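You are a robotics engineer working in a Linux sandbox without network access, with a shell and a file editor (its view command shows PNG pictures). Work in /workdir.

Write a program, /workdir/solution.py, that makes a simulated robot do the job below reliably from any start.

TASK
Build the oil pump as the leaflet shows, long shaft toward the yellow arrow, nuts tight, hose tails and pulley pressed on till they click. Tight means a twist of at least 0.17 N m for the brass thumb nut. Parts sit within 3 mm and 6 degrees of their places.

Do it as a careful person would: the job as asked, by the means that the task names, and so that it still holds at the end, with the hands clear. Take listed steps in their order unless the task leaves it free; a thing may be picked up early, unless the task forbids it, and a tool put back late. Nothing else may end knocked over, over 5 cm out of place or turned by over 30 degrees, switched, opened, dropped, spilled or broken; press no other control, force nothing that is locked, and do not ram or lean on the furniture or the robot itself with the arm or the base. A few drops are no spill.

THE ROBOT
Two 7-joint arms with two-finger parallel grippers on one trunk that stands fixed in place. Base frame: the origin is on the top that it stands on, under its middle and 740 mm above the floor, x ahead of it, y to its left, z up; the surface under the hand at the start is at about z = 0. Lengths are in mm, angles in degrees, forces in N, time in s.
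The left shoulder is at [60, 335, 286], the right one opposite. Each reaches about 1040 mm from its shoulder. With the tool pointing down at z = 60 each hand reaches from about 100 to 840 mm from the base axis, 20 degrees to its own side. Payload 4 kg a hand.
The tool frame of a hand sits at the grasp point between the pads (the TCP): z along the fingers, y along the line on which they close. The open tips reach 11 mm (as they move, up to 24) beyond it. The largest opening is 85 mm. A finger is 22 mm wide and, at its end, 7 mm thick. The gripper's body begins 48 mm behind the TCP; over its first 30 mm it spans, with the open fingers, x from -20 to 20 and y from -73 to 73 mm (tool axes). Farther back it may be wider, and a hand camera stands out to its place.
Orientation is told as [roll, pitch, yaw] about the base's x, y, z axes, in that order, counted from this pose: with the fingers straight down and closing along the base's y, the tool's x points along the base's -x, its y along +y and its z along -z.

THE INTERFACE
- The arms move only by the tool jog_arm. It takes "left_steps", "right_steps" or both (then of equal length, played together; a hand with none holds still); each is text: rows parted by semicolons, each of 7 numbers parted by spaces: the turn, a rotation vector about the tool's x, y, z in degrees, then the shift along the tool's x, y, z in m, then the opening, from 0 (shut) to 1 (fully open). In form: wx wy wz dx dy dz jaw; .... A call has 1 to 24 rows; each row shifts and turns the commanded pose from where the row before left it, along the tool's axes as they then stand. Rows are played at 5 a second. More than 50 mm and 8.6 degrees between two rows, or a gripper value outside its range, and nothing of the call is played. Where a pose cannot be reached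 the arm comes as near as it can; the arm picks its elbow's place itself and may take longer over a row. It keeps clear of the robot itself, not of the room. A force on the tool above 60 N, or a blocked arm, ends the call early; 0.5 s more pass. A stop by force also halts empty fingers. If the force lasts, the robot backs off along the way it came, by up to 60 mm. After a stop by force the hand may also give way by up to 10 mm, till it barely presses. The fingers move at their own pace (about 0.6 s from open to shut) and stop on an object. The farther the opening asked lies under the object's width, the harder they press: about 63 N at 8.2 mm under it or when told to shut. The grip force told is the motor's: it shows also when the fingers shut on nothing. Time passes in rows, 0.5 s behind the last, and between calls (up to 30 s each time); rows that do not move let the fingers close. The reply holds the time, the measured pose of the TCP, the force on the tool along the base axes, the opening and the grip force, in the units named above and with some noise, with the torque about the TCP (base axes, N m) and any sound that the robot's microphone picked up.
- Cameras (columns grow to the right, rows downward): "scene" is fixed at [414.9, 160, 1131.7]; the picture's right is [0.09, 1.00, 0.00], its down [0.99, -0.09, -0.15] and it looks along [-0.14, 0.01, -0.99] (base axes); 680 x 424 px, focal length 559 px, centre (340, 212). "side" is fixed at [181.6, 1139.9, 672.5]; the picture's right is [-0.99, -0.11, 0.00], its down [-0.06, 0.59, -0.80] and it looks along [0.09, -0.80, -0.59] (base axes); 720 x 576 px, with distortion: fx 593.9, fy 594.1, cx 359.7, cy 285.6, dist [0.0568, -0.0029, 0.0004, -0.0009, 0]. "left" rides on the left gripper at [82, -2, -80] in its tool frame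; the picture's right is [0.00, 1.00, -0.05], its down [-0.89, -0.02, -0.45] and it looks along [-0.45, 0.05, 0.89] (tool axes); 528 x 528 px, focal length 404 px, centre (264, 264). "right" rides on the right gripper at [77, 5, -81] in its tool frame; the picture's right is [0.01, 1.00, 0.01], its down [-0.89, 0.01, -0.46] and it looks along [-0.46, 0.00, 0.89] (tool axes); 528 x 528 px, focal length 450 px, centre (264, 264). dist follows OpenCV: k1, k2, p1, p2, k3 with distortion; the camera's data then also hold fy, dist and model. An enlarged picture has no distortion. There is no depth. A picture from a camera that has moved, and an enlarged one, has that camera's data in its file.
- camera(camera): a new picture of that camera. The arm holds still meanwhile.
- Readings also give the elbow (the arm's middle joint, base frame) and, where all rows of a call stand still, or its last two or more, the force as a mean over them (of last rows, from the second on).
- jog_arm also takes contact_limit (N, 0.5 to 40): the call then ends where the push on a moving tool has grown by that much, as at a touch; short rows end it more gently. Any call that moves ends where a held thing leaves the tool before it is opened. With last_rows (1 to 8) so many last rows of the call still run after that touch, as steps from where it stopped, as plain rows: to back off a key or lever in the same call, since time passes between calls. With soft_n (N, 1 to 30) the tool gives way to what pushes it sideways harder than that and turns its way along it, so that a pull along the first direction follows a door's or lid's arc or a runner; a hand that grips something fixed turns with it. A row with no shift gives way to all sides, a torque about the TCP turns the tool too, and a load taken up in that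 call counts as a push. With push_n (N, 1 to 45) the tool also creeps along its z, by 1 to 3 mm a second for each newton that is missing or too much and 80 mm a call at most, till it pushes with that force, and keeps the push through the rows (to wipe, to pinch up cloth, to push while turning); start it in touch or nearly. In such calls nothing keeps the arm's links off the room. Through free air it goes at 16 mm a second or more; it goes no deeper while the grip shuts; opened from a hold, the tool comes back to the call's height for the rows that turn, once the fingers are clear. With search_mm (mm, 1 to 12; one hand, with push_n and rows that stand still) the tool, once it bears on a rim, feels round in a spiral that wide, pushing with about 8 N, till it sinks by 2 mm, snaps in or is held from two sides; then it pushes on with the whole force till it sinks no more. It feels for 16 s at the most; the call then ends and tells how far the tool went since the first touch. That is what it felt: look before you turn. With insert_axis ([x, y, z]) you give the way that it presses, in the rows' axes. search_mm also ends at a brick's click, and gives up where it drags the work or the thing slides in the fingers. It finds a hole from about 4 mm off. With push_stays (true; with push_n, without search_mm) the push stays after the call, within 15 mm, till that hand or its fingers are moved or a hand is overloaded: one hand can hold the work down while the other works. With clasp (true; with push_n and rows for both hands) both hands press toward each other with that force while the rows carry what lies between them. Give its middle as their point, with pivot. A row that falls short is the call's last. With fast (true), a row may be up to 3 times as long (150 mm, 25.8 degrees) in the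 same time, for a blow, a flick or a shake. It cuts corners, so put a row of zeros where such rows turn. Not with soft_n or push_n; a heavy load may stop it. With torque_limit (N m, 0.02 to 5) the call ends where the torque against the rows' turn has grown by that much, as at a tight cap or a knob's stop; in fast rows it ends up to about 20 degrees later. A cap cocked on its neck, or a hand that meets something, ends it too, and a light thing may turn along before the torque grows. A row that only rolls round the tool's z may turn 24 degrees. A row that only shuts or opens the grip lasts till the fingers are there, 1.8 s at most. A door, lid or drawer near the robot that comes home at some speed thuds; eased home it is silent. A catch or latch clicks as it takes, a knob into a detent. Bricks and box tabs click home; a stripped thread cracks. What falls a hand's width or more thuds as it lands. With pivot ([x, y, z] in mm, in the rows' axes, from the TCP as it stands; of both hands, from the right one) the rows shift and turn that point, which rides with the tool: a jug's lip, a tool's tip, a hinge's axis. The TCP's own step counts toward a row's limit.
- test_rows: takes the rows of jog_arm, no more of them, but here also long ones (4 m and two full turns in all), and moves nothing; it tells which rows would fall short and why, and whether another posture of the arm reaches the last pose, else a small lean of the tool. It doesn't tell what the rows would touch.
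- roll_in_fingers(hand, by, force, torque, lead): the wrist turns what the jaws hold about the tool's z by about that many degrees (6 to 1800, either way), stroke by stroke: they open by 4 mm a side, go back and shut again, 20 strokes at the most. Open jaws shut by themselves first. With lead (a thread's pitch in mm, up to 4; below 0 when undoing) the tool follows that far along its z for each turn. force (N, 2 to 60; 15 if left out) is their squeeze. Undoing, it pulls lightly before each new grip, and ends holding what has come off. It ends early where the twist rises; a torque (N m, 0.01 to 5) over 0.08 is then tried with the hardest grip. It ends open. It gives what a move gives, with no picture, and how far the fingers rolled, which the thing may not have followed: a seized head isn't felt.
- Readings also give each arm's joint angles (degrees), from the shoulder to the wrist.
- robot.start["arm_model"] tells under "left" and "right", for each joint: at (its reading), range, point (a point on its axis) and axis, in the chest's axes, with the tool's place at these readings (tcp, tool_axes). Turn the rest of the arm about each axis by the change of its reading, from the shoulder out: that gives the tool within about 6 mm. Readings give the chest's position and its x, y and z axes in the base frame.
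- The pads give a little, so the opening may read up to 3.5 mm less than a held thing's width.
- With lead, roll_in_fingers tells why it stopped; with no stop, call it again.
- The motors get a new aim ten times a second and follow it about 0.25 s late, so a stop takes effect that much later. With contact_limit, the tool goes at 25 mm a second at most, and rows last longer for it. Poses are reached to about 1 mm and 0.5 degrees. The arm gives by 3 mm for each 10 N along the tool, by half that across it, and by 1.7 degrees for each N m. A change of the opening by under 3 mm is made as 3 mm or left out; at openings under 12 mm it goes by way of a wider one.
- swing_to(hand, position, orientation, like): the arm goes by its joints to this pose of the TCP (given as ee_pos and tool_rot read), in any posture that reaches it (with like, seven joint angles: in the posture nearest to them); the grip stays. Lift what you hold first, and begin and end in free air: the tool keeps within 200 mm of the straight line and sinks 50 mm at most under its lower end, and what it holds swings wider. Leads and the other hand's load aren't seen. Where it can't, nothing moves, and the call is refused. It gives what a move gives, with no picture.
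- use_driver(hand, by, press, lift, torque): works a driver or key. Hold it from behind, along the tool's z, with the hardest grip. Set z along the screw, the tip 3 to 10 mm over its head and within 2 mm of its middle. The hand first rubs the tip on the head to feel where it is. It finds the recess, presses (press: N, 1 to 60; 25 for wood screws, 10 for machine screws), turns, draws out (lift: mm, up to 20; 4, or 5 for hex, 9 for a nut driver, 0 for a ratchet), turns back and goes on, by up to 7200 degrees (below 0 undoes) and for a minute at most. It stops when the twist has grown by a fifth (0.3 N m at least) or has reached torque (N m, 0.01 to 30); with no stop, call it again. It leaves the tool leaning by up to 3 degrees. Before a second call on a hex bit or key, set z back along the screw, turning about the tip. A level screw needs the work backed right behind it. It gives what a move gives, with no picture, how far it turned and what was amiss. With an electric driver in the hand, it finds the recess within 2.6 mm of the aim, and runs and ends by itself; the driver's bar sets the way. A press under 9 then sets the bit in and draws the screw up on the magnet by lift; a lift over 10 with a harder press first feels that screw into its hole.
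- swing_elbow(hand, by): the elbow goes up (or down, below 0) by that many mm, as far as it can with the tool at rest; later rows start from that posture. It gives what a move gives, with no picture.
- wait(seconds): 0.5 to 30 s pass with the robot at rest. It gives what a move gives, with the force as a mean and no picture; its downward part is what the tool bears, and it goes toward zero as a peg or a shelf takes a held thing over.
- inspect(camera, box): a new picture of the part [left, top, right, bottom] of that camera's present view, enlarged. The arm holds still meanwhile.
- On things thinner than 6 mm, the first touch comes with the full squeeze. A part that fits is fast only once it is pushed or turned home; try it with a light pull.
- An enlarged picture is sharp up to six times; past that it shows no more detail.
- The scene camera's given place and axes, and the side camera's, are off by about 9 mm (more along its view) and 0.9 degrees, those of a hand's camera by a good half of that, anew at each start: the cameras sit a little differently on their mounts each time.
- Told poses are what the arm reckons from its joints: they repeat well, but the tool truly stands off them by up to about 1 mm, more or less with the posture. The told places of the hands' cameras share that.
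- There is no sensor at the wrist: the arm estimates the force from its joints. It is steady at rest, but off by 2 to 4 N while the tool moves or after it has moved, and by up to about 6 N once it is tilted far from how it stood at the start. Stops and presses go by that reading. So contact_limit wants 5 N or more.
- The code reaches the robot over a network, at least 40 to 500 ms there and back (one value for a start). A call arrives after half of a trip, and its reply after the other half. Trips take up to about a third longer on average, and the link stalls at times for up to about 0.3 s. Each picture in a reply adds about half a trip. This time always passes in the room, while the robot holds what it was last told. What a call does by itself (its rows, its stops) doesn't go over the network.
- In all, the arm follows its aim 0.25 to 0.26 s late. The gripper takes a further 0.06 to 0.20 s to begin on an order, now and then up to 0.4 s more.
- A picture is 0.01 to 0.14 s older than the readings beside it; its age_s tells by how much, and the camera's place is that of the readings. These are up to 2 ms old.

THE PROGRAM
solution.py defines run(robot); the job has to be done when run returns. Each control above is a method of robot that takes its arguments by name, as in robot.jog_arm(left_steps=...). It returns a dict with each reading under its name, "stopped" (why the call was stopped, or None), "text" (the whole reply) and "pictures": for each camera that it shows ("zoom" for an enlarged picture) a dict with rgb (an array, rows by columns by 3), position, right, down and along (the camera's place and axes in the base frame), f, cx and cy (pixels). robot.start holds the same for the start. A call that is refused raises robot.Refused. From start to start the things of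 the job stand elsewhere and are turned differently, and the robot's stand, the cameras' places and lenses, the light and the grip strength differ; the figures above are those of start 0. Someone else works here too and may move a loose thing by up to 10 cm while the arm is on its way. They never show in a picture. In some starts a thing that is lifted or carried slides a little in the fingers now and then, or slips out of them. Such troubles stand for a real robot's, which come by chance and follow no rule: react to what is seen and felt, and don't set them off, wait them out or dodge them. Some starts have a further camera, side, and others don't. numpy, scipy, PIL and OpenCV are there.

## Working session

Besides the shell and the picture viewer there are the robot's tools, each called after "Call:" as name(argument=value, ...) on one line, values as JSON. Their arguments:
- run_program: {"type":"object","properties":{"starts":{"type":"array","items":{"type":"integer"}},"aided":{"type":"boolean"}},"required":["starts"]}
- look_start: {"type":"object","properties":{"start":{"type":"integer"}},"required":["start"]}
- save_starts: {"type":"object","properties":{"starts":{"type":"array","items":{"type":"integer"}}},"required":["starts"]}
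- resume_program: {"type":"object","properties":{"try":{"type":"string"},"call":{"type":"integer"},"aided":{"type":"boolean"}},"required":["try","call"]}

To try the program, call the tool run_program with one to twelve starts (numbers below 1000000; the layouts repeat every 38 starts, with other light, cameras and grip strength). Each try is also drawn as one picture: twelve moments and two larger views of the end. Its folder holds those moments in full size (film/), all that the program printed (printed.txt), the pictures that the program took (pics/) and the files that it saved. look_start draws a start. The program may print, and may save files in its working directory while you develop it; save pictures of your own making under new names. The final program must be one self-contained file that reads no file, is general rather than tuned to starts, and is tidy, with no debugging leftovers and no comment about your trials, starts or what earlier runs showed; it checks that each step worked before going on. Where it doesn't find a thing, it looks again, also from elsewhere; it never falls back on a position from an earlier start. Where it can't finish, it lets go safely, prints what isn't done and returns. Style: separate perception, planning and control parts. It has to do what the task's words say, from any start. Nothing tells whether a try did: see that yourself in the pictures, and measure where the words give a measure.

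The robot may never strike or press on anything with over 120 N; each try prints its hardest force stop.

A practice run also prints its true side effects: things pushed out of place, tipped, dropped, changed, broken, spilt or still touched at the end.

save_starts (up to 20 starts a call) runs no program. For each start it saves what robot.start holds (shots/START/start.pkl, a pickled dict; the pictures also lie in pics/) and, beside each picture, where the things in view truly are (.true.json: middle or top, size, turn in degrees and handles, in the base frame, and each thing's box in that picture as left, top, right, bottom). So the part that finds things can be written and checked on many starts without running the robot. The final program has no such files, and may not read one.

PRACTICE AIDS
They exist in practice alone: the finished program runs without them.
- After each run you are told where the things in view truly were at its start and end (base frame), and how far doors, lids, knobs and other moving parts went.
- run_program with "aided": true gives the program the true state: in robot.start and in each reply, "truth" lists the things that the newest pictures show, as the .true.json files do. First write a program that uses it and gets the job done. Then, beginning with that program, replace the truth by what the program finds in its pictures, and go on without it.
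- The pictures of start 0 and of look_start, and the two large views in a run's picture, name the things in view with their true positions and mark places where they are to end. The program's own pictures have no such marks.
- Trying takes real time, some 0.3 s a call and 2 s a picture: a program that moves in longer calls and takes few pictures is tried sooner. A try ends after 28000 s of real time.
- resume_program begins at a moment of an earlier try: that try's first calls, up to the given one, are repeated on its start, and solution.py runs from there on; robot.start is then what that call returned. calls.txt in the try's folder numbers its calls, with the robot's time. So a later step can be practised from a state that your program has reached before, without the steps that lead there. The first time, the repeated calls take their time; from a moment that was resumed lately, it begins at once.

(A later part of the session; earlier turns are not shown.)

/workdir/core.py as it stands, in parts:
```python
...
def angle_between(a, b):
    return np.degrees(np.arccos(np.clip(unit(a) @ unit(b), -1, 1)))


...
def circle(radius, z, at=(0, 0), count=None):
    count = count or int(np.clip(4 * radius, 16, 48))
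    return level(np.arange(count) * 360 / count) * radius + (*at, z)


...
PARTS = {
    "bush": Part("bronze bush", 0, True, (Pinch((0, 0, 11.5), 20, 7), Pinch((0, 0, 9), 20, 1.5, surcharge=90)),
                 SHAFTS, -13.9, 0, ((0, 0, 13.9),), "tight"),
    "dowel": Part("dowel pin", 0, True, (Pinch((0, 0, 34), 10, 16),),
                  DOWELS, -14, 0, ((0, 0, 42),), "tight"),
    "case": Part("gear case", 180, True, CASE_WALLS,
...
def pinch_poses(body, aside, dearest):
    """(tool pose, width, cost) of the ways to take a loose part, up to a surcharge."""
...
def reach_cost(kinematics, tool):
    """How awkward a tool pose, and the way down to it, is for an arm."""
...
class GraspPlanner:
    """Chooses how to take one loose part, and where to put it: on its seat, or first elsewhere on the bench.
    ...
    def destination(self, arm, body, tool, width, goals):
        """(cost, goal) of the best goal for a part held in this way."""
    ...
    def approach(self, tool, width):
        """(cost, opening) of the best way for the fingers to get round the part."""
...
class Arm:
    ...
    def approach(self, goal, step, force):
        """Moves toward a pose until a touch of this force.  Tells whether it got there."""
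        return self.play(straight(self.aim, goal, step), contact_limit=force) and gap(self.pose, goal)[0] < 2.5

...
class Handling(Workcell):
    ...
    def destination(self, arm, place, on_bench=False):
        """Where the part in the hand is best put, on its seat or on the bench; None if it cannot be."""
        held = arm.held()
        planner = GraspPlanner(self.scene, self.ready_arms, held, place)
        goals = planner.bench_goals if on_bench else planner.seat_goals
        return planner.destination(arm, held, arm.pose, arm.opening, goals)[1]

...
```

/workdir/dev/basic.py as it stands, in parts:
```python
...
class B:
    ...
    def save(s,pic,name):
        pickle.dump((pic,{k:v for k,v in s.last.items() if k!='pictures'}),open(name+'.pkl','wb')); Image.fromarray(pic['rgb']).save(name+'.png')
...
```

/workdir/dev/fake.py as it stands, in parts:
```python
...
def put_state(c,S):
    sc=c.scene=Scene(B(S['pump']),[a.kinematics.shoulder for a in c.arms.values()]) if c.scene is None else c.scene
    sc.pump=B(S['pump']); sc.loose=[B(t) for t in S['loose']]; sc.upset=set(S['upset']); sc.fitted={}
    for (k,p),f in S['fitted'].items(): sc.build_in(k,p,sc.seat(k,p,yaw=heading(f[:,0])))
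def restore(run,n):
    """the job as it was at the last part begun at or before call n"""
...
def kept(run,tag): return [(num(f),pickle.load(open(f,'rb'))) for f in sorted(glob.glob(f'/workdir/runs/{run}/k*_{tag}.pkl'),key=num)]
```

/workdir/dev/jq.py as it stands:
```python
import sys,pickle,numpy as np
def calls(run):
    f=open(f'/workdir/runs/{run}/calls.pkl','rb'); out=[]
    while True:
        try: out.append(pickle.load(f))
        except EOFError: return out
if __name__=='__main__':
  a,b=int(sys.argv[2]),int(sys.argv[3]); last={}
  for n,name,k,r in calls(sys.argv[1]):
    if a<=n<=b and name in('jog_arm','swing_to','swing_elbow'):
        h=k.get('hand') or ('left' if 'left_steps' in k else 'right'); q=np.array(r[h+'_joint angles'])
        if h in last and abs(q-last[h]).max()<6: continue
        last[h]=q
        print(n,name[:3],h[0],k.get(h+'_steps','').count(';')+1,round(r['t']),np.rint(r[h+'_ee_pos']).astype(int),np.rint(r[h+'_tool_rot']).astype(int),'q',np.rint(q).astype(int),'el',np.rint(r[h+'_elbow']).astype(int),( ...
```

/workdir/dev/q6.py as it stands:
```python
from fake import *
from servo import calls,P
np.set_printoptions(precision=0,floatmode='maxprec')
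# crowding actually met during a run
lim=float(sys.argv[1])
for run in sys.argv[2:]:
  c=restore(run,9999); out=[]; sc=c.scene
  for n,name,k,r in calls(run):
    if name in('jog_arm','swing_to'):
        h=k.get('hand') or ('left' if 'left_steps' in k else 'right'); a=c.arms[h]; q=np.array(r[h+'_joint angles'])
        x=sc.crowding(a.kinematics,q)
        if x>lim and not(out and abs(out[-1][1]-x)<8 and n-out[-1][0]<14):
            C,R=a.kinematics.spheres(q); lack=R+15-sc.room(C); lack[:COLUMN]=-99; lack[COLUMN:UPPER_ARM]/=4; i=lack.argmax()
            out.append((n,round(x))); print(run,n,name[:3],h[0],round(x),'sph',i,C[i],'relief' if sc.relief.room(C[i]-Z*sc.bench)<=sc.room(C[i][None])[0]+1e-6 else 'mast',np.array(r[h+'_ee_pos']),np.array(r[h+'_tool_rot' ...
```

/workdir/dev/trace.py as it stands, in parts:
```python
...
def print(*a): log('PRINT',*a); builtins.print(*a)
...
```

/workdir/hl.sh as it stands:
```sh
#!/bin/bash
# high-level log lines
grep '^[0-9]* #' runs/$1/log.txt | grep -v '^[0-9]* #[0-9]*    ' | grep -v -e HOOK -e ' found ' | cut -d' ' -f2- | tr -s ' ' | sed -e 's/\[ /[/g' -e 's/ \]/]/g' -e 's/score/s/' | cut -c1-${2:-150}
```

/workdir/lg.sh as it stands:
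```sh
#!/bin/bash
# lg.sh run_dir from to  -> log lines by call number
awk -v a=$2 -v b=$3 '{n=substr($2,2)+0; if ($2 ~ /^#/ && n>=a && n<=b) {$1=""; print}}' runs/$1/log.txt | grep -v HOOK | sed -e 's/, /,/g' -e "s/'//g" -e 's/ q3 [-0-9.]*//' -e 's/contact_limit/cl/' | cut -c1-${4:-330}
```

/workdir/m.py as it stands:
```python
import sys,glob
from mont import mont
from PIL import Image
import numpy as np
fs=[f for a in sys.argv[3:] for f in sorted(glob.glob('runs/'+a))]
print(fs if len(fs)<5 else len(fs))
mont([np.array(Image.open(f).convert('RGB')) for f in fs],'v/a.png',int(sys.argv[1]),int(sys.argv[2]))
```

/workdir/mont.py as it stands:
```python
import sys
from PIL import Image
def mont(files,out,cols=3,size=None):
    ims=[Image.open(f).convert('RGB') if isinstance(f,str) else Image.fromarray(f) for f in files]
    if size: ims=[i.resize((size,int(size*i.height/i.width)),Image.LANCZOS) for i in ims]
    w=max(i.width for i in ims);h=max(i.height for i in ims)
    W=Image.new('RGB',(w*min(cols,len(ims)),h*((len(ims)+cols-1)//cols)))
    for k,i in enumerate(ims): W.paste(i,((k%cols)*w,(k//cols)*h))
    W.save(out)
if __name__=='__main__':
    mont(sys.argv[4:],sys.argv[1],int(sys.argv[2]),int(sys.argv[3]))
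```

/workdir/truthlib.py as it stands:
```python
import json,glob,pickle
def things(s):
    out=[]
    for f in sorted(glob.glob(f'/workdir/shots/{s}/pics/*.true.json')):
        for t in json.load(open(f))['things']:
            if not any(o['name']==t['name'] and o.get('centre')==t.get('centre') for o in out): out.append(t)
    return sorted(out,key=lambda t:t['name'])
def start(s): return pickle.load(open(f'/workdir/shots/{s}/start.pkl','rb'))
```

View /workdir/v/a.png

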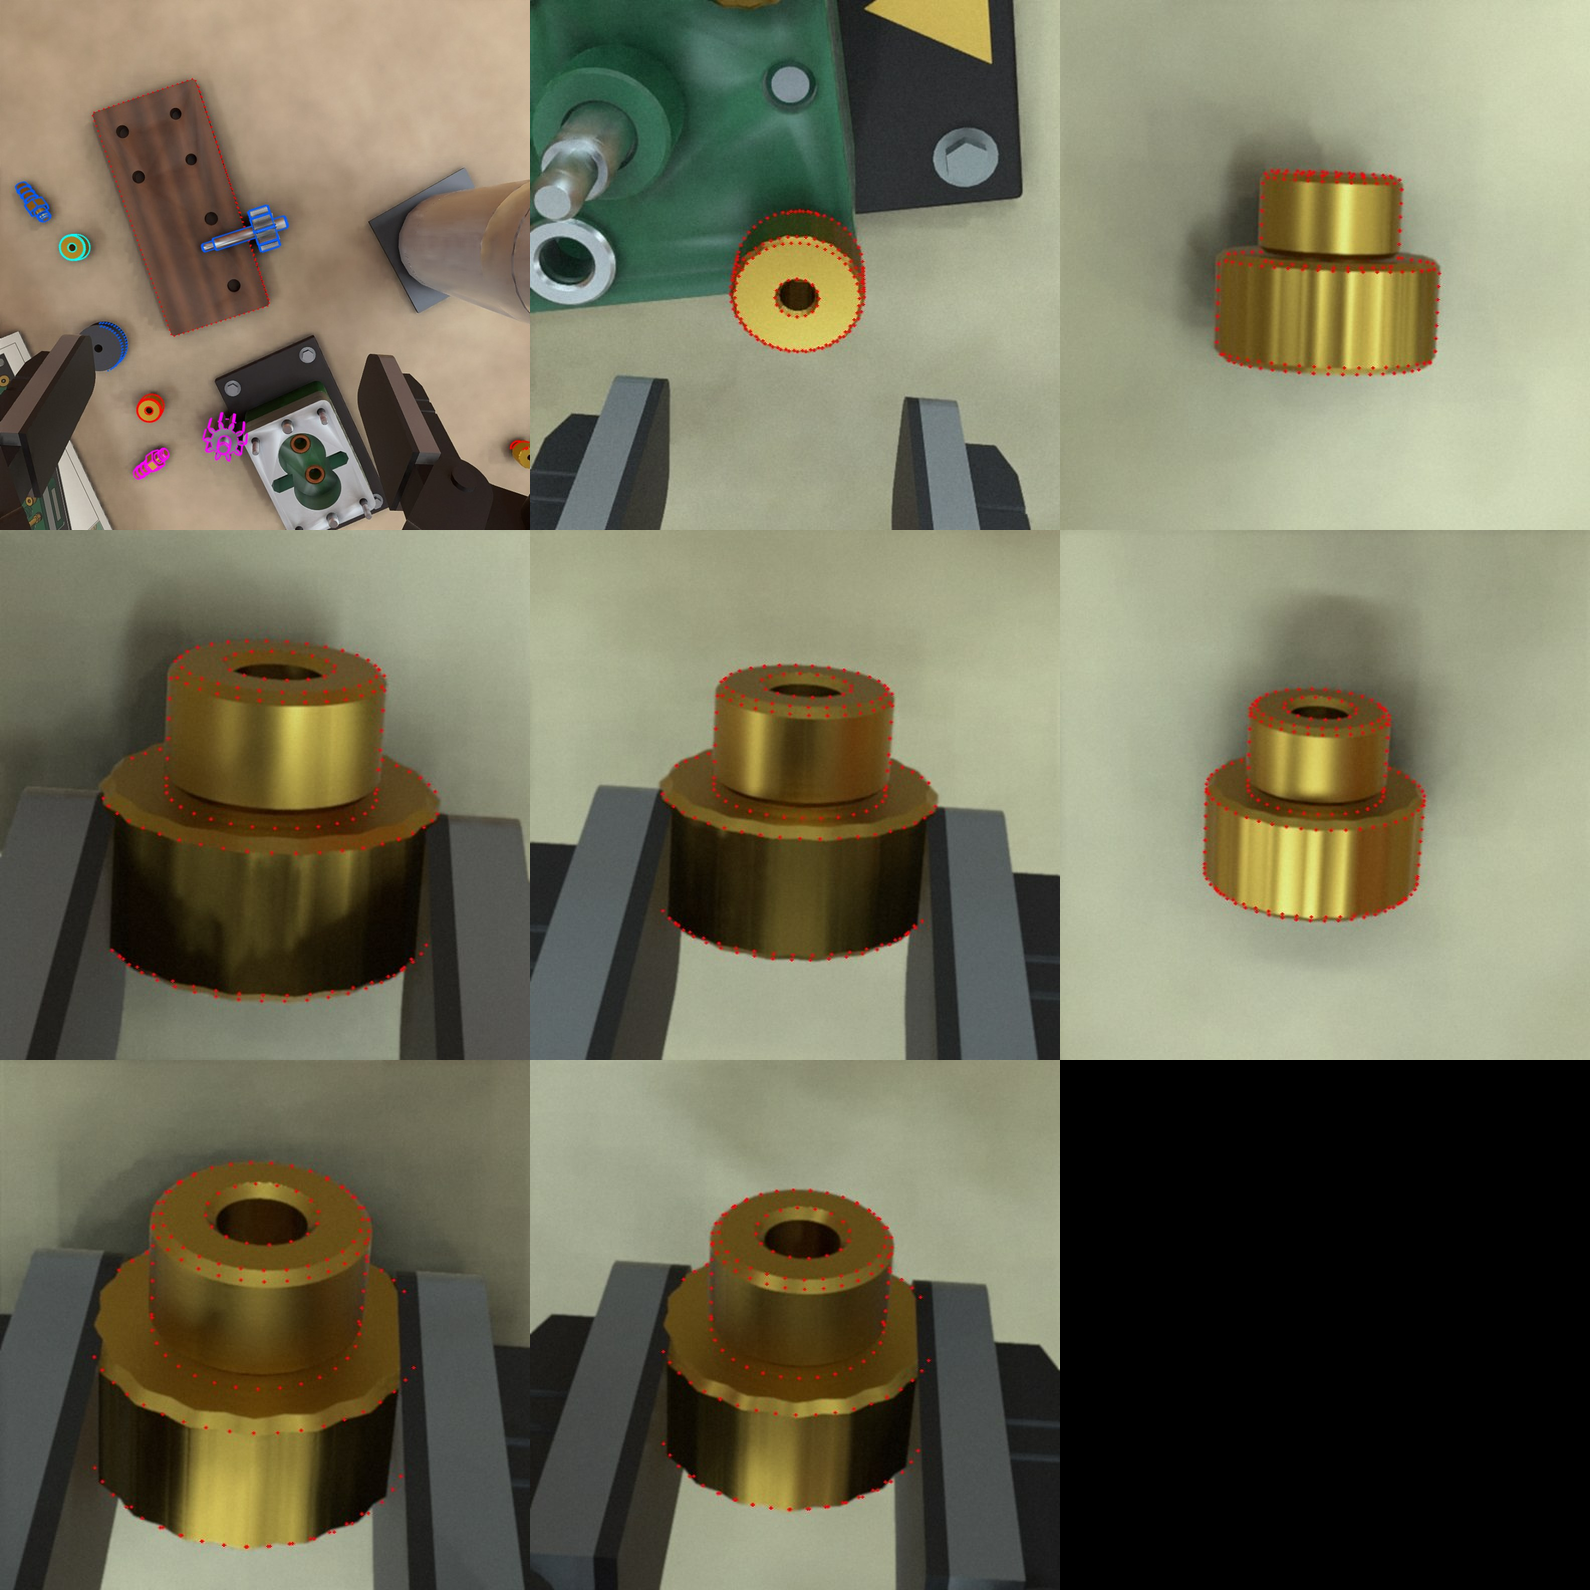

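```bash
cd /workdir && export OMP_NUM_THREADS=1 && python3 m.py 3 500 '019_start5/d644_watch*' '019_start5/d699_*' '019_start2/d21[0-9]_case*' && ./lg.sh 019_start5 698 703 200; ./lg.sh 019_start2 212 221 200; cd dev && cat > q10.py <<'E'
from fake import *
run,n,kind=sys.argv[1],int(sys.argv[2]),sys.argv[3]
c=restore(run,n); d=dict(kept(run,'loose')+kept(run,'watch'))[n]; put_state(c,d)
b=[b for b in c.scene.loose if b.kind==kind][0]; print(b.middle,angle_between(b.axis,Z))
P=GraspPlanner(c.scene,c.ready_arms,b,PARTS[kind].places[-1])
for tool,w,cost in pinch_poses(b,(-9,9),0):
    if abs(tool[2,1])>0.01: continue
    print('tilt %.0f camz %.1f skew %.0f'%(angle_between(tool[:3,2],-Z),tool[2,0],angle_between(tool[:3,2],-b.axis)),round(cost,1),P.approach(tool,w),[(round(reach_cost(a.kinematics,tool),0),round(P.destination(a,b,tool,w,P.bench_goals)[0],0)) for a in c.ready_arms])
E
python3 q10.py 019_start11 540 nut | sed 's/np.float64//g'
```

```text
['runs/019_start5/d644_watch.jpg', 'runs/019_start5/d699_hosetail_loose.jpg', 'runs/019_start2/d215_case_loose.jpg']
 #698 jog_ r 8 t 1514.3 [737.5,-391.8,114.2] [0.1,9.2,134.8] F [1.6,-2.6,0.5] M [0.36,0.3,0.1] o 26.4 0.2
 #699 recognise hose tail -> hose tail [-0.26 0.11 0. ] ang 0.791 tilt 95.951 score 0.712
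 #700 jog_ r 2 {cl: 12} t 1516.7 [741.6,-395.7,79.2] [0.0,9.2,135.3] F [2.3,-3.3,0.4] M [0.41,0.24,-0.05] o 26.4 0.0
 #701 jog_ r 11 {cl: 9} t 1519.6 [747.0,-401.0,40.6] [0.0,9.4,135.3] F [3.2,-3.1,0.3] M [0.42,0.45,-0.06] o 26.8 0.0 stopped in row 11 (right hand): the force on the tool changed by as much as was ask
 #702 jog_ r 1 t 1520.5 [745.9,-400.0,40.8] [-0.2,8.9,135.3] F [2.9,-2.3,1.9] M [0.46,0.42,-0.08] o 26.4 0.1
 #703 jog_ r 5 t 1522.2 [737.5,-392.2,113.5] [-0.2,9.1,135.3] F [2.8,-2.5,0.4] M [0.29,0.2,-0.19] o 26.4 0.1
 #703 PRINT Trying again: the hose tail was not gripped.
 #212 swin r 1 {position: [405.81,-105.61,232.84],orientation: [-0.01,0.02,-175.6],like: [32.8,18.3,0.0,98.7,-0.0,62.9,-28.4]} t 389.8 [405.5,-104.7,232.3] [0.0,0.0,-175.4] F [-1.1,-0.7,-1.3] M [0.09,
 #213 swin r 1 {position: [281.25,184.49,181.65],orientation: [0.0,-0.0,-119.36],like: [66.6,39.7,0.0,72.4,-0.0,67.9,-6.0]} t 392.5 [281.4,185.1,181.3] [0.2,-0.2,-119.1] F [-0.5,0.1,0.3] M [-0.02,-0.1
 #214 jog_ r 4 t 394.0 [281.2,184.3,110.4] [0.0,0.0,-119.2] F [0.0,0.6,-0.5] M [-0.2,0.04,0.17] o 36.3 0.1
 #215 recognise case -> case [-0.42 -0.06 -0.12] ang 0.017 tilt 0.003 score 0.957
 #216 jog_ r 2 {cl: 12} t 396.6 [281.4,184.5,75.5] [0.0,0.0,-119.2] F [-1.5,-1.0,-0.2] M [0.07,-0.07,0.15] o 36.3 0.1
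 #217 jog_ r 11 {cl: 9} t 399.6 [281.0,184.5,20.1] [0.0,-0.1,-119.2] F [-0.6,1.0,0.3] M [-0.17,-0.05,0.08] o 36.3 0.1
 #218 jog_ r 1 t 401.0 [280.9,184.5,20.3] [0.0,0.0,-119.2] F [-0.5,1.0,0.4] M [-0.17,-0.04,0.07] o 0.0 36.9
 #219 jog_ r 1 t 402.3 [280.9,184.5,20.2] [0.0,0.0,-119.2] F [-0.6,0.8,0.5] M [-0.14,-0.06,0.07] o 36.0 0.0
 #220 jog_ r 6 t 404.3 [280.9,184.8,110.9] [0.0,0.0,-119.2] F [-0.3,-0.1,-1.6] M [0.0,0.02,0.03] o 36.0 0.1
 #220 PRINT Trying again: the gear case was not gripped.
 #221 jog_ r 5 t 406.3 [281.3,184.5,282.7] [-0.1,0.2,-119.2] F [0.2,-1.1,0.0] M [0.13,0.09,0.02] o 85.1 0.1
[470.           0.           3.35917268] 90.0
tilt 60 camz -0.9 skew 30 8.9 (inf, (27.562032139602117)) [((50.0), (47.0)), ((50.0), (48.0))]
tilt 45 camz -0.7 skew 45 9.0 (inf, (27.562032139602117)) [((34.0), (61.0)), ((34.0), (56.0))]
tilt 30 camz -0.5 skew 60 3.7 (inf, (27.562032139602117)) [((17.0), (78.0)), ((17.0), (74.0))]
tilt 15 camz -0.3 skew 75 0.0 (inf, (27.562032139602117)) [((6.0), (587.0)), ((6.0), (587.0))]
tilt 0 camz 0.0 skew 90 0.0 (3.3333333333333335, (37.56203213960212)) [((6.0), (581.0)), ((6.0), (580.0))]
tilt 15 camz 0.3 skew 105 0.0 (3.3333333333333335, (37.56203213960212)) [((18.0), (587.0)), ((18.0), (587.0))]
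tilt 30 camz 0.5 skew 120 0.0 (3.3333333333333335, (37.56203213960212)) [(inf, (597.0)), (inf, (601.0))]
tilt 45 camz 0.7 skew 135 0.0 (3.3333333333333335, (37.56203213960212)) [(inf, (612.0)), (inf, (612.0))]
tilt 60 camz 0.9 skew 150 0.0 (3.3333333333333335, (37.56203213960212)) [(inf, (628.0)), (inf, (629.0))]
tilt 60 camz -0.9 skew 150 0.0 (inf, (27.562032139602117)) [(inf, inf), (inf, inf)]
tilt 45 camz -0.7 skew 135 0.0 ((14.696598497157982), (37.56203213960212)) [(inf, (612.0)), (inf, (611.0))]
tilt 30 camz -0.5 skew 120 0.0 (3.3333333333333335, (37.56203213960212)) [((24.0), (597.0)), ((24.0), (596.0))]
tilt 15 camz -0.3 skew 105 0.0 (3.3333333333333335, (37.56203213960212)) [((6.0), (587.0)), ((6.0), (587.0))]
tilt 0 camz 0.0 skew 90 0.0 (3.3333333333333335, (37.56203213960212)) [((0.0), (580.0)), ((0.0), (580.0))]
tilt 15 camz 0.3 skew 75 0.0 (3.3333333333333335, (37.56203213960212)) [((6.0), (587.0)), ((6.0), (587.0))]
tilt 30 camz 0.5 skew 60 3.7 (inf, (27.562032139602117)) [((21.0), (597.0)), ((21.0), (603.0))]
tilt 45 camz 0.7 skew 45 9.0 (inf, (27.562032139602117)) [(inf, (61.0)), (inf, (58.0))]
tilt 60 camz 0.9 skew 30 8.9 (inf, (27.562032139602117)) [(inf, (42.0)), (inf, (42.0))]
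```

View /workdir/v/a.png

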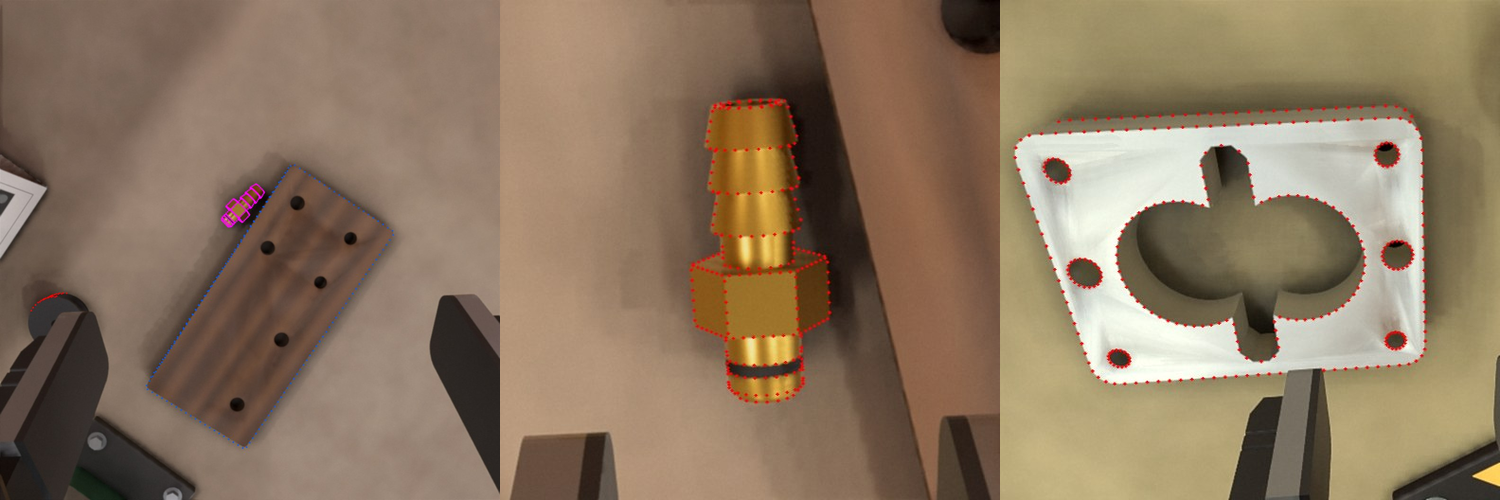

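```bash
cd /workdir && ./hl.sh 019_start2 130 | sed -n '/^#2[0-3][0-9] /p' | grep -e chosen -e recog; ./lg.sh 019_start2 755 765 190; ./lg.sh 019_start2 692 696 260; grep found runs/019_start5/log.txt | tail -9 | cut -c1-150;  grep found runs/019_start18/log.txt | head -20 | sed 's/.*#\([0-9]*\) found/\1/' | grep -o -e '^[0-9]*' -e "('\(bl\|do\)'[^)]*)" | tr '\n' ' '; echo; cd dev; python3 jq.py 019_start18 205 222; python3 jq.py 019_start18 280 296
```

```text
#206 chosen right cost 22.059 direct True open 36.192 width 22.192 tilt 0.001 [239.84 207.78 1.25]
#215 recognise case -> case [-0.42 -0.06 -0.12] ang 0.017 tilt 0.003 s 0.957
#229 chosen right cost 31.542 direct True open 36.192 width 22.192 tilt 0.001 [157.02 251.52 1.46]
#231 recognise case -> case [-0.72 -0.53 -0.02] ang 0.033 tilt 0.003 s 0.959
 #755 jog_ r 1 {cl: 10} t 1734.5 [270.8,-6.1,119.9] [0.2,0.1,-120.2] F [-1.4,0.1,-0.6] M [-0.05,-0.24,0.23] o 45.9 51.8
 #756 jog_ r 6 {cl: 8} t 1736.8 [271.4,-6.3,108.2] [0.1,0.1,-120.2] F [0.1,-0.8,0.2] M [0.2,0.11,0.06] o 45.9 51.1 stopped in row 6 (right hand): the force on the tool changed by as much as 
 #757 jog_ r 2 t 1738.0 [271.4,-6.2,108.1] [0.1,0.1,-120.2] F [-1.0,-1.1,8.2] M [0.14,0.16,0.06] o 45.9 51.7
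 #758 jog_ r 2 t 1739.1 [271.4,-6.3,108.0] [0.1,0.3,-120.2] F [-2.1,-1.3,16.8] M [0.12,0.18,0.05] o 45.9 51.7
 #759 jog_ r 2 t 1740.3 [271.3,-6.3,107.9] [0.3,0.7,-120.2] F [0.3,-1.9,24.7] M [0.14,0.19,0.12] o 45.9 52.0
 #760 jog_ r 2 t 1741.5 [271.1,-6.5,106.7] [0.3,1.1,-120.2] F [-0.9,-1.2,29.2] M [0.04,0.1,0.14] o 45.9 51.8
 #761 jog_ r 2 t 1742.6 [270.9,-6.4,106.5] [0.7,1.1,-120.2] F [-2.3,-3.1,36.5] M [-0.02,-0.13,0.13] o 45.9 52.1
 #762 jog_ r 2 t 1743.8 [270.1,-7.2,102.3] [0.8,1.3,-120.3] F [-1.4,-0.6,0.8] M [-0.04,-0.12,0.09] o 45.9 50.7 stopped in row 2 (right hand): the force on the tool passed its limit at 60 N (
 #762 lowered True [17.77 -0.03 57.35]
 #763 jog_ r 1 t 1745.0 [269.5,-5.9,101.1] [0.5,1.3,-120.2] F [-2.2,1.1,-2.2] M [0.04,0.27,0.26] o 54.5 0.2 stops so far: 1,the hardest at 60 N
 #764 jog_ r 4 t 1746.5 [270.0,-5.3,146.5] [0.5,1.3,-120.2] F [-0.5,-1.0,-0.8] M [0.01,-0.02,0.12] o 54.5 0.1 stops so far: 1,the hardest at 60 N
 #765 pump [-0.4 0.07 0.12] score 0.566
 #765 seated pulley [0.01 0.13 0.31] [-0.46 -0.01 -0.01] score 0.647
 #765 PRINT The oil pump is built.
 #692 jog_ l 6 t 1609.2 [497.4,-347.2,42.0] [-0.1,51.4,119.6] F [1.9,-2.7,-3.6] M [-0.12,-0.04,-0.39] o 11.6 52.9
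 #693 jog_ l 5 t 1611.3 [496.4,-346.7,193.0] [-0.2,51.4,119.5] F [4.3,-2.6,-2.0] M [-0.09,0.23,-0.45] o 11.6 51.5
 #694 REFUSED swing_to it found no way there; nothing moved
 #695 jog_ l 24 t 1614.5 [394.6,-33.3,242.0] [30.3,55.5,169.4] F [4.3,-3.2,-3.0] M [-0.05,0.04,-0.24] o 11.6 51.5 left hand out of reach,approached as far as the arm can: row 8 (row 8: joint 4 at its end (1 is at the shoulder); short by 21.0 mm and 2.0 degrees
 #695 PRINT Trying again: the left hand did not get where it was sent.
 #695 put down
 #696 jog_ l 12 t 1618.4 [496.8,-347.3,42.0] [0.0,51.3,119.1] F [2.4,-2.1,-0.4] M [0.16,0.2,-0.24] o 11.6 52.3
2031 #644 found [('pu', 637, -235), ('bl', 649, -413), ('ho', 737, -391)]
2045 #653 found [('bl', 649, -413), ('pu', 637, -234), ('ho', 737, -391)]
2056 #660 found [('bl', 649, -413), ('pu', 637, -234), ('ho', 737, -391)]
2072 #669 found [('bl', 650, -414), ('pu', 637, -235), ('ho', 737, -392)]
2084 #676 found [('bl', 651, -415), ('pu', 636, -235), ('ho', 737, -392)]
2095 #683 found [('bl', 649, -413), ('pu', 637, -235), ('ho', 737, -392)]
2105 #690 found [('bl', 649, -413), ('pu', 637, -234), ('ho', 737, -391)]
2116 #697 found [('pu', 637, -234), ('ho', 737, -392)]
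2142 #710 found [('bl', 650, -414), ('pu', 637, -235), ('ho', 737, -392)]
55 ('bl', 643, -85) 62 ('bl', 647, -86) 70 ('bl', 647, -86) 77 ('bl', 647, -86) 86 ('bl', 647, -86) 95 ('bl', 647, -86) 102 ('bl', 647, -86) 112 ('bl', 647, -86) 255 120 ('bl', 647, -86) 172 ('bl', 647, -86) 179 ('bl', 655, -87) 186 ('bl', 655, -87) 197 ('bl', 655, -87) 204 ('bl', 655, -87) 212 ('bl', 655, -87) 221 ('bl', 655, -87) 229 ('bl', 655, -87) 236 ('bl', 655, -87) 248 ('bl', 655, -87) 
205 jog l 17 357 [222 168 370] [  0   0 135] q [ 29 -12 -12 105  -2  86   4] el [-14 377 697] 
206 jog r 11 360 [364 256 374] [-11   3 178] q [ 61  47  -1  24  -2  99 -64] el [212 -64 574] 
213 jog r 19 371 [ 282 -390  372] [  0   0 165] q [  4 -12  14 105   3  87  -5] el [ -28 -342  697] 
214 jog l 9 374 [288 373 371] [  -1    0 -167] q [  6 -12  12 105   3  87  -7] el [-23 343 698] 
215 jog r 8 376 [ 509 -358  386] [  4  17 120] q [ 16  15  10  77  15  85 -67] el [ 169 -305  691] 
222 jog r 10 387 [ 869 -382  345] [ -8  34 145] q [  2  53   5  26   8  68 -34] el [ 395 -324  540] 
281 jog r 13 499 [ 190 -336  378] [18  3 93] q [ 15 -13   9 107   4 103 -94] el [ -28 -359  696] 
288 jog l 14 511 [288 374 375] [  -3    1 -167] q [ -6 -12   2 104   3  87  -6] el [-25 327 698] 
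289 jog r 23 516 [332 238 361] [-18  16 -96] q [ 47  44 -20  38  -8  92  25] el [ 263 -123  591] 
296 jog r 18 530 [ 282 -390  369] [  0   0 165] q [ -5 -12   8 105   2  87  -2] el [ -26 -328  698] 
```

```bash
cd /workdir && ./lg.sh 019_start18 213 214 200; ./lg.sh 019_start18 288 288 200; ls runs/019_start18/film | head -20; ls runs/019_start18/pics | head -4; python3 m.py 3 530 '019_start18/pics/000_s*png' '019_start18/d0[567]*watch*' '019_start18/d229*watch*'
```

```text
 #213 jog_ r 19 t 371.3 [282.3,-389.7,371.6] [0.1,0.1,165.3] F [-0.3,0.1,0.0] M [-0.04,-0.25,-0.01] o 85.3 0.1
 #214 jog_ l 9 t 373.8 [287.8,372.7,371.0] [-1.0,-0.2,-167.3] F [14.5,-33.8,0.8] M [1.36,0.58,-0.75] o 80.1 0.1
 #288 jog_ l 14 t 510.9 [288.0,373.7,374.9] [-2.6,0.7,-167.3] F [15.4,-35.0,11.1] M [2.03,0.77,-0.86] o 81.1 0.1
00_0s.png
01_63s.png
02_108s.png
03_190s.png
04_278s.png
05_488s.png
06_704s.png
07_1018s.png
08_1195s.png
09_1488s.png
10_1764s.png
11_2108s.png
000_left.json
000_left.png
000_right.json
000_right.png
7
```

View /workdir/v/a.png

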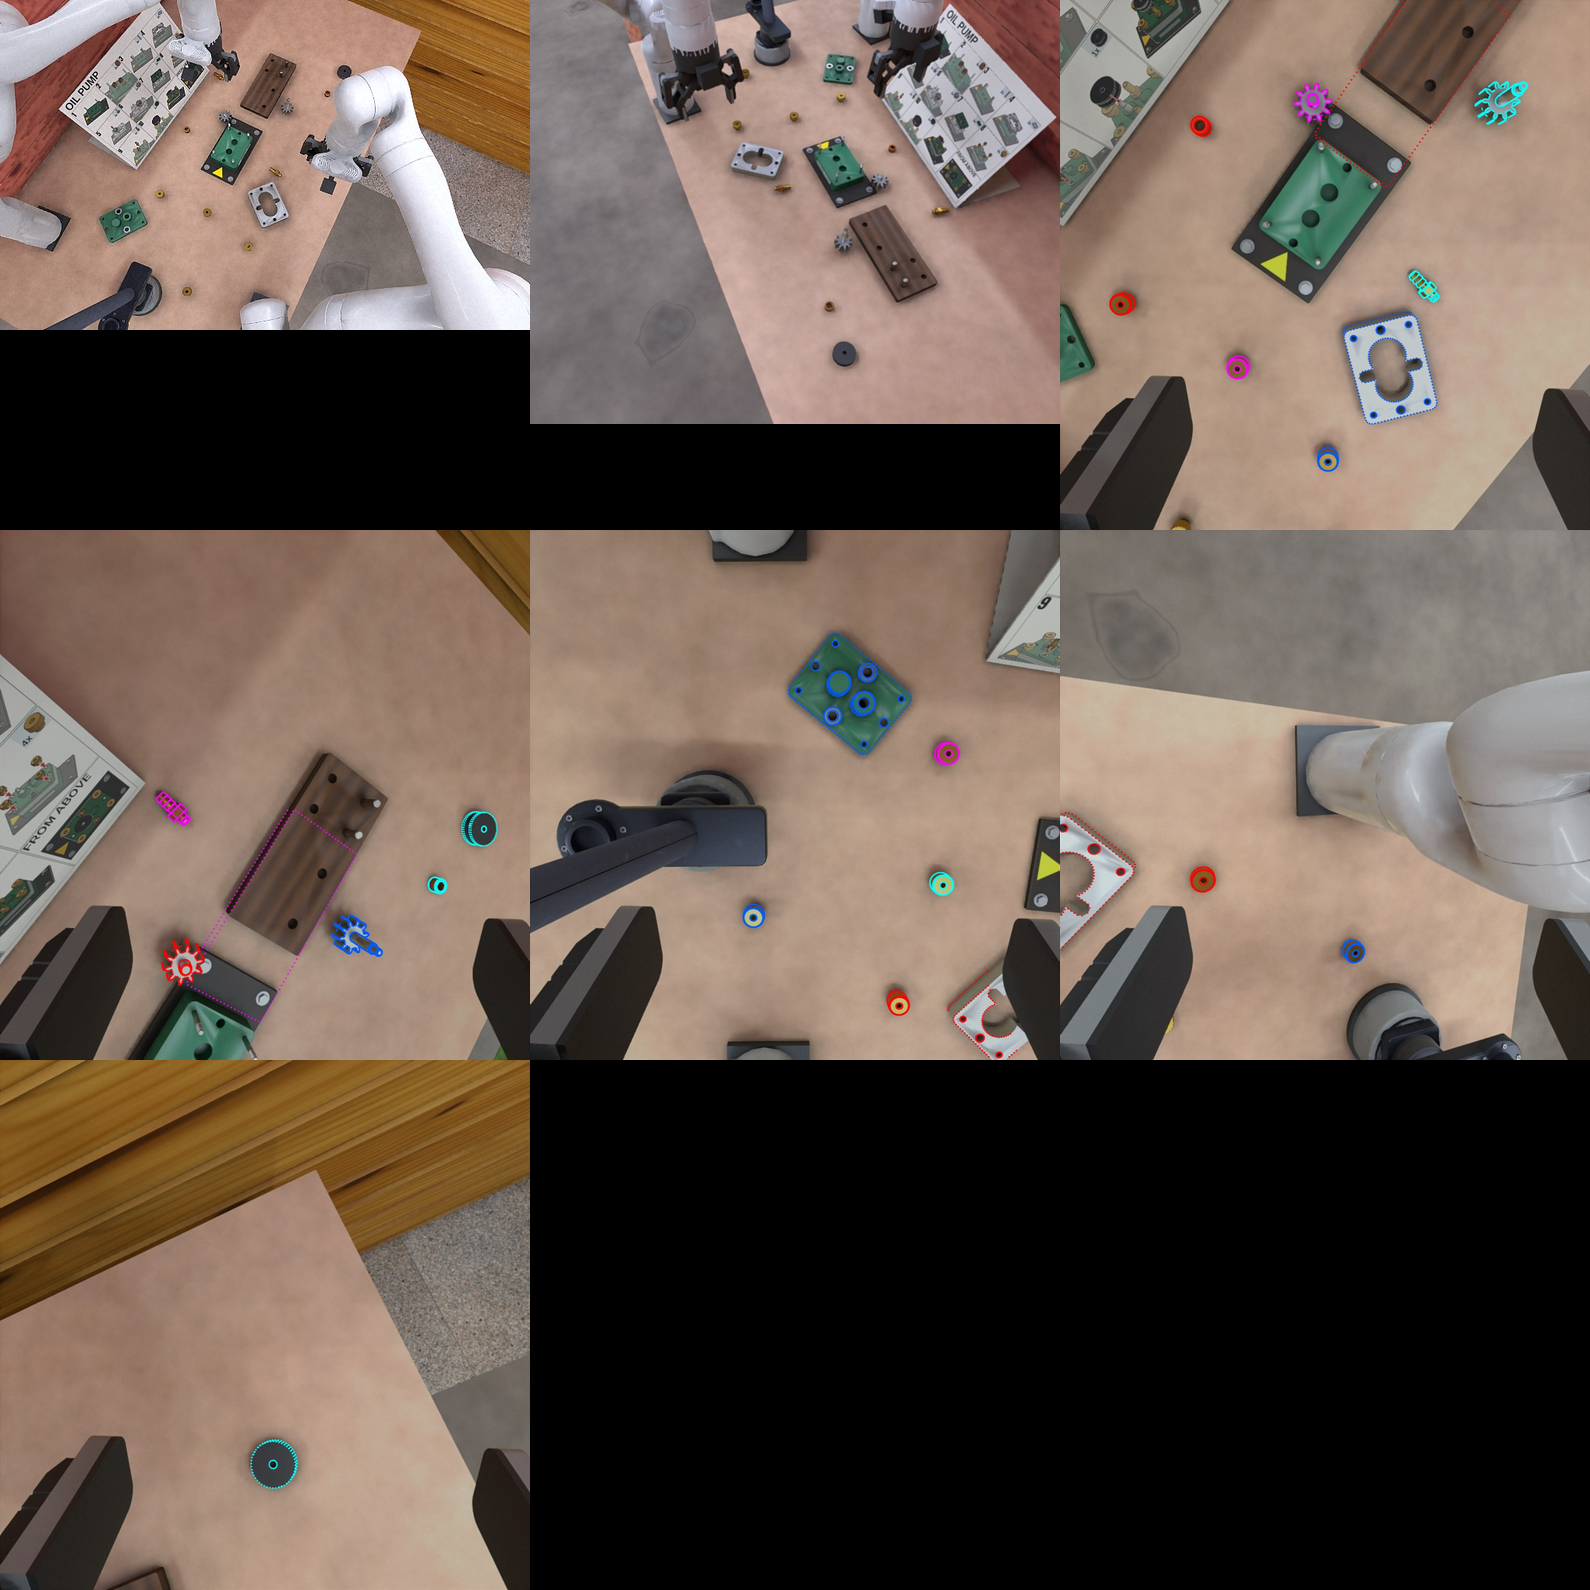

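```bash
cd /workdir/dev && export OMP_NUM_THREADS=1 && cat > q11.py <<'E'
from fake import *
run=sys.argv[1]; K=dict(kept(run,'watch')); ims=[]
for n in map(int,sys.argv[2:]):
    h=K[n]['height']; im=cv2.applyColorMap((h/2).astype(np.uint8),cv2.COLORMAP_TURBO)[...,::-1].copy()
    for p in((288,373),(60,335),(60,-335),(0,0)): cv2.circle(im,((p[1]+1100)//10,(p[0]+250)//10),1,(255,255,255),-1)
    ims.append(cv2.resize(im,None,fx=3,fy=3,interpolation=0))
from PIL import Image
Image.fromarray(np.hstack(ims)).save('/workdir/v/a.png'); print(list(K))
E
python3 q11.py 019_start18 55 212; python3 q6.py 25 019_start18 | cut -c1-600
```

```text
[55, 62, 70, 77, 86, 95, 102, 112, 120, 172, 179, 186, 197, 204, 212, 221, 229, 236, 248, 255, 265, 273, 280, 287, 295, 305, 315, 322, 329, 340, 348, 356, 369, 378, 385, 622]
019_start18 249 jog l 34 sph 20 [-97.  46. 654.] mast [-153.  130.  361.] [  9. -17.  95.]
019_start18 361 swi r 32 sph 24 [-87. -26. 613.] mast [-68. -84. 507.] [  1.   5. -74.]
```

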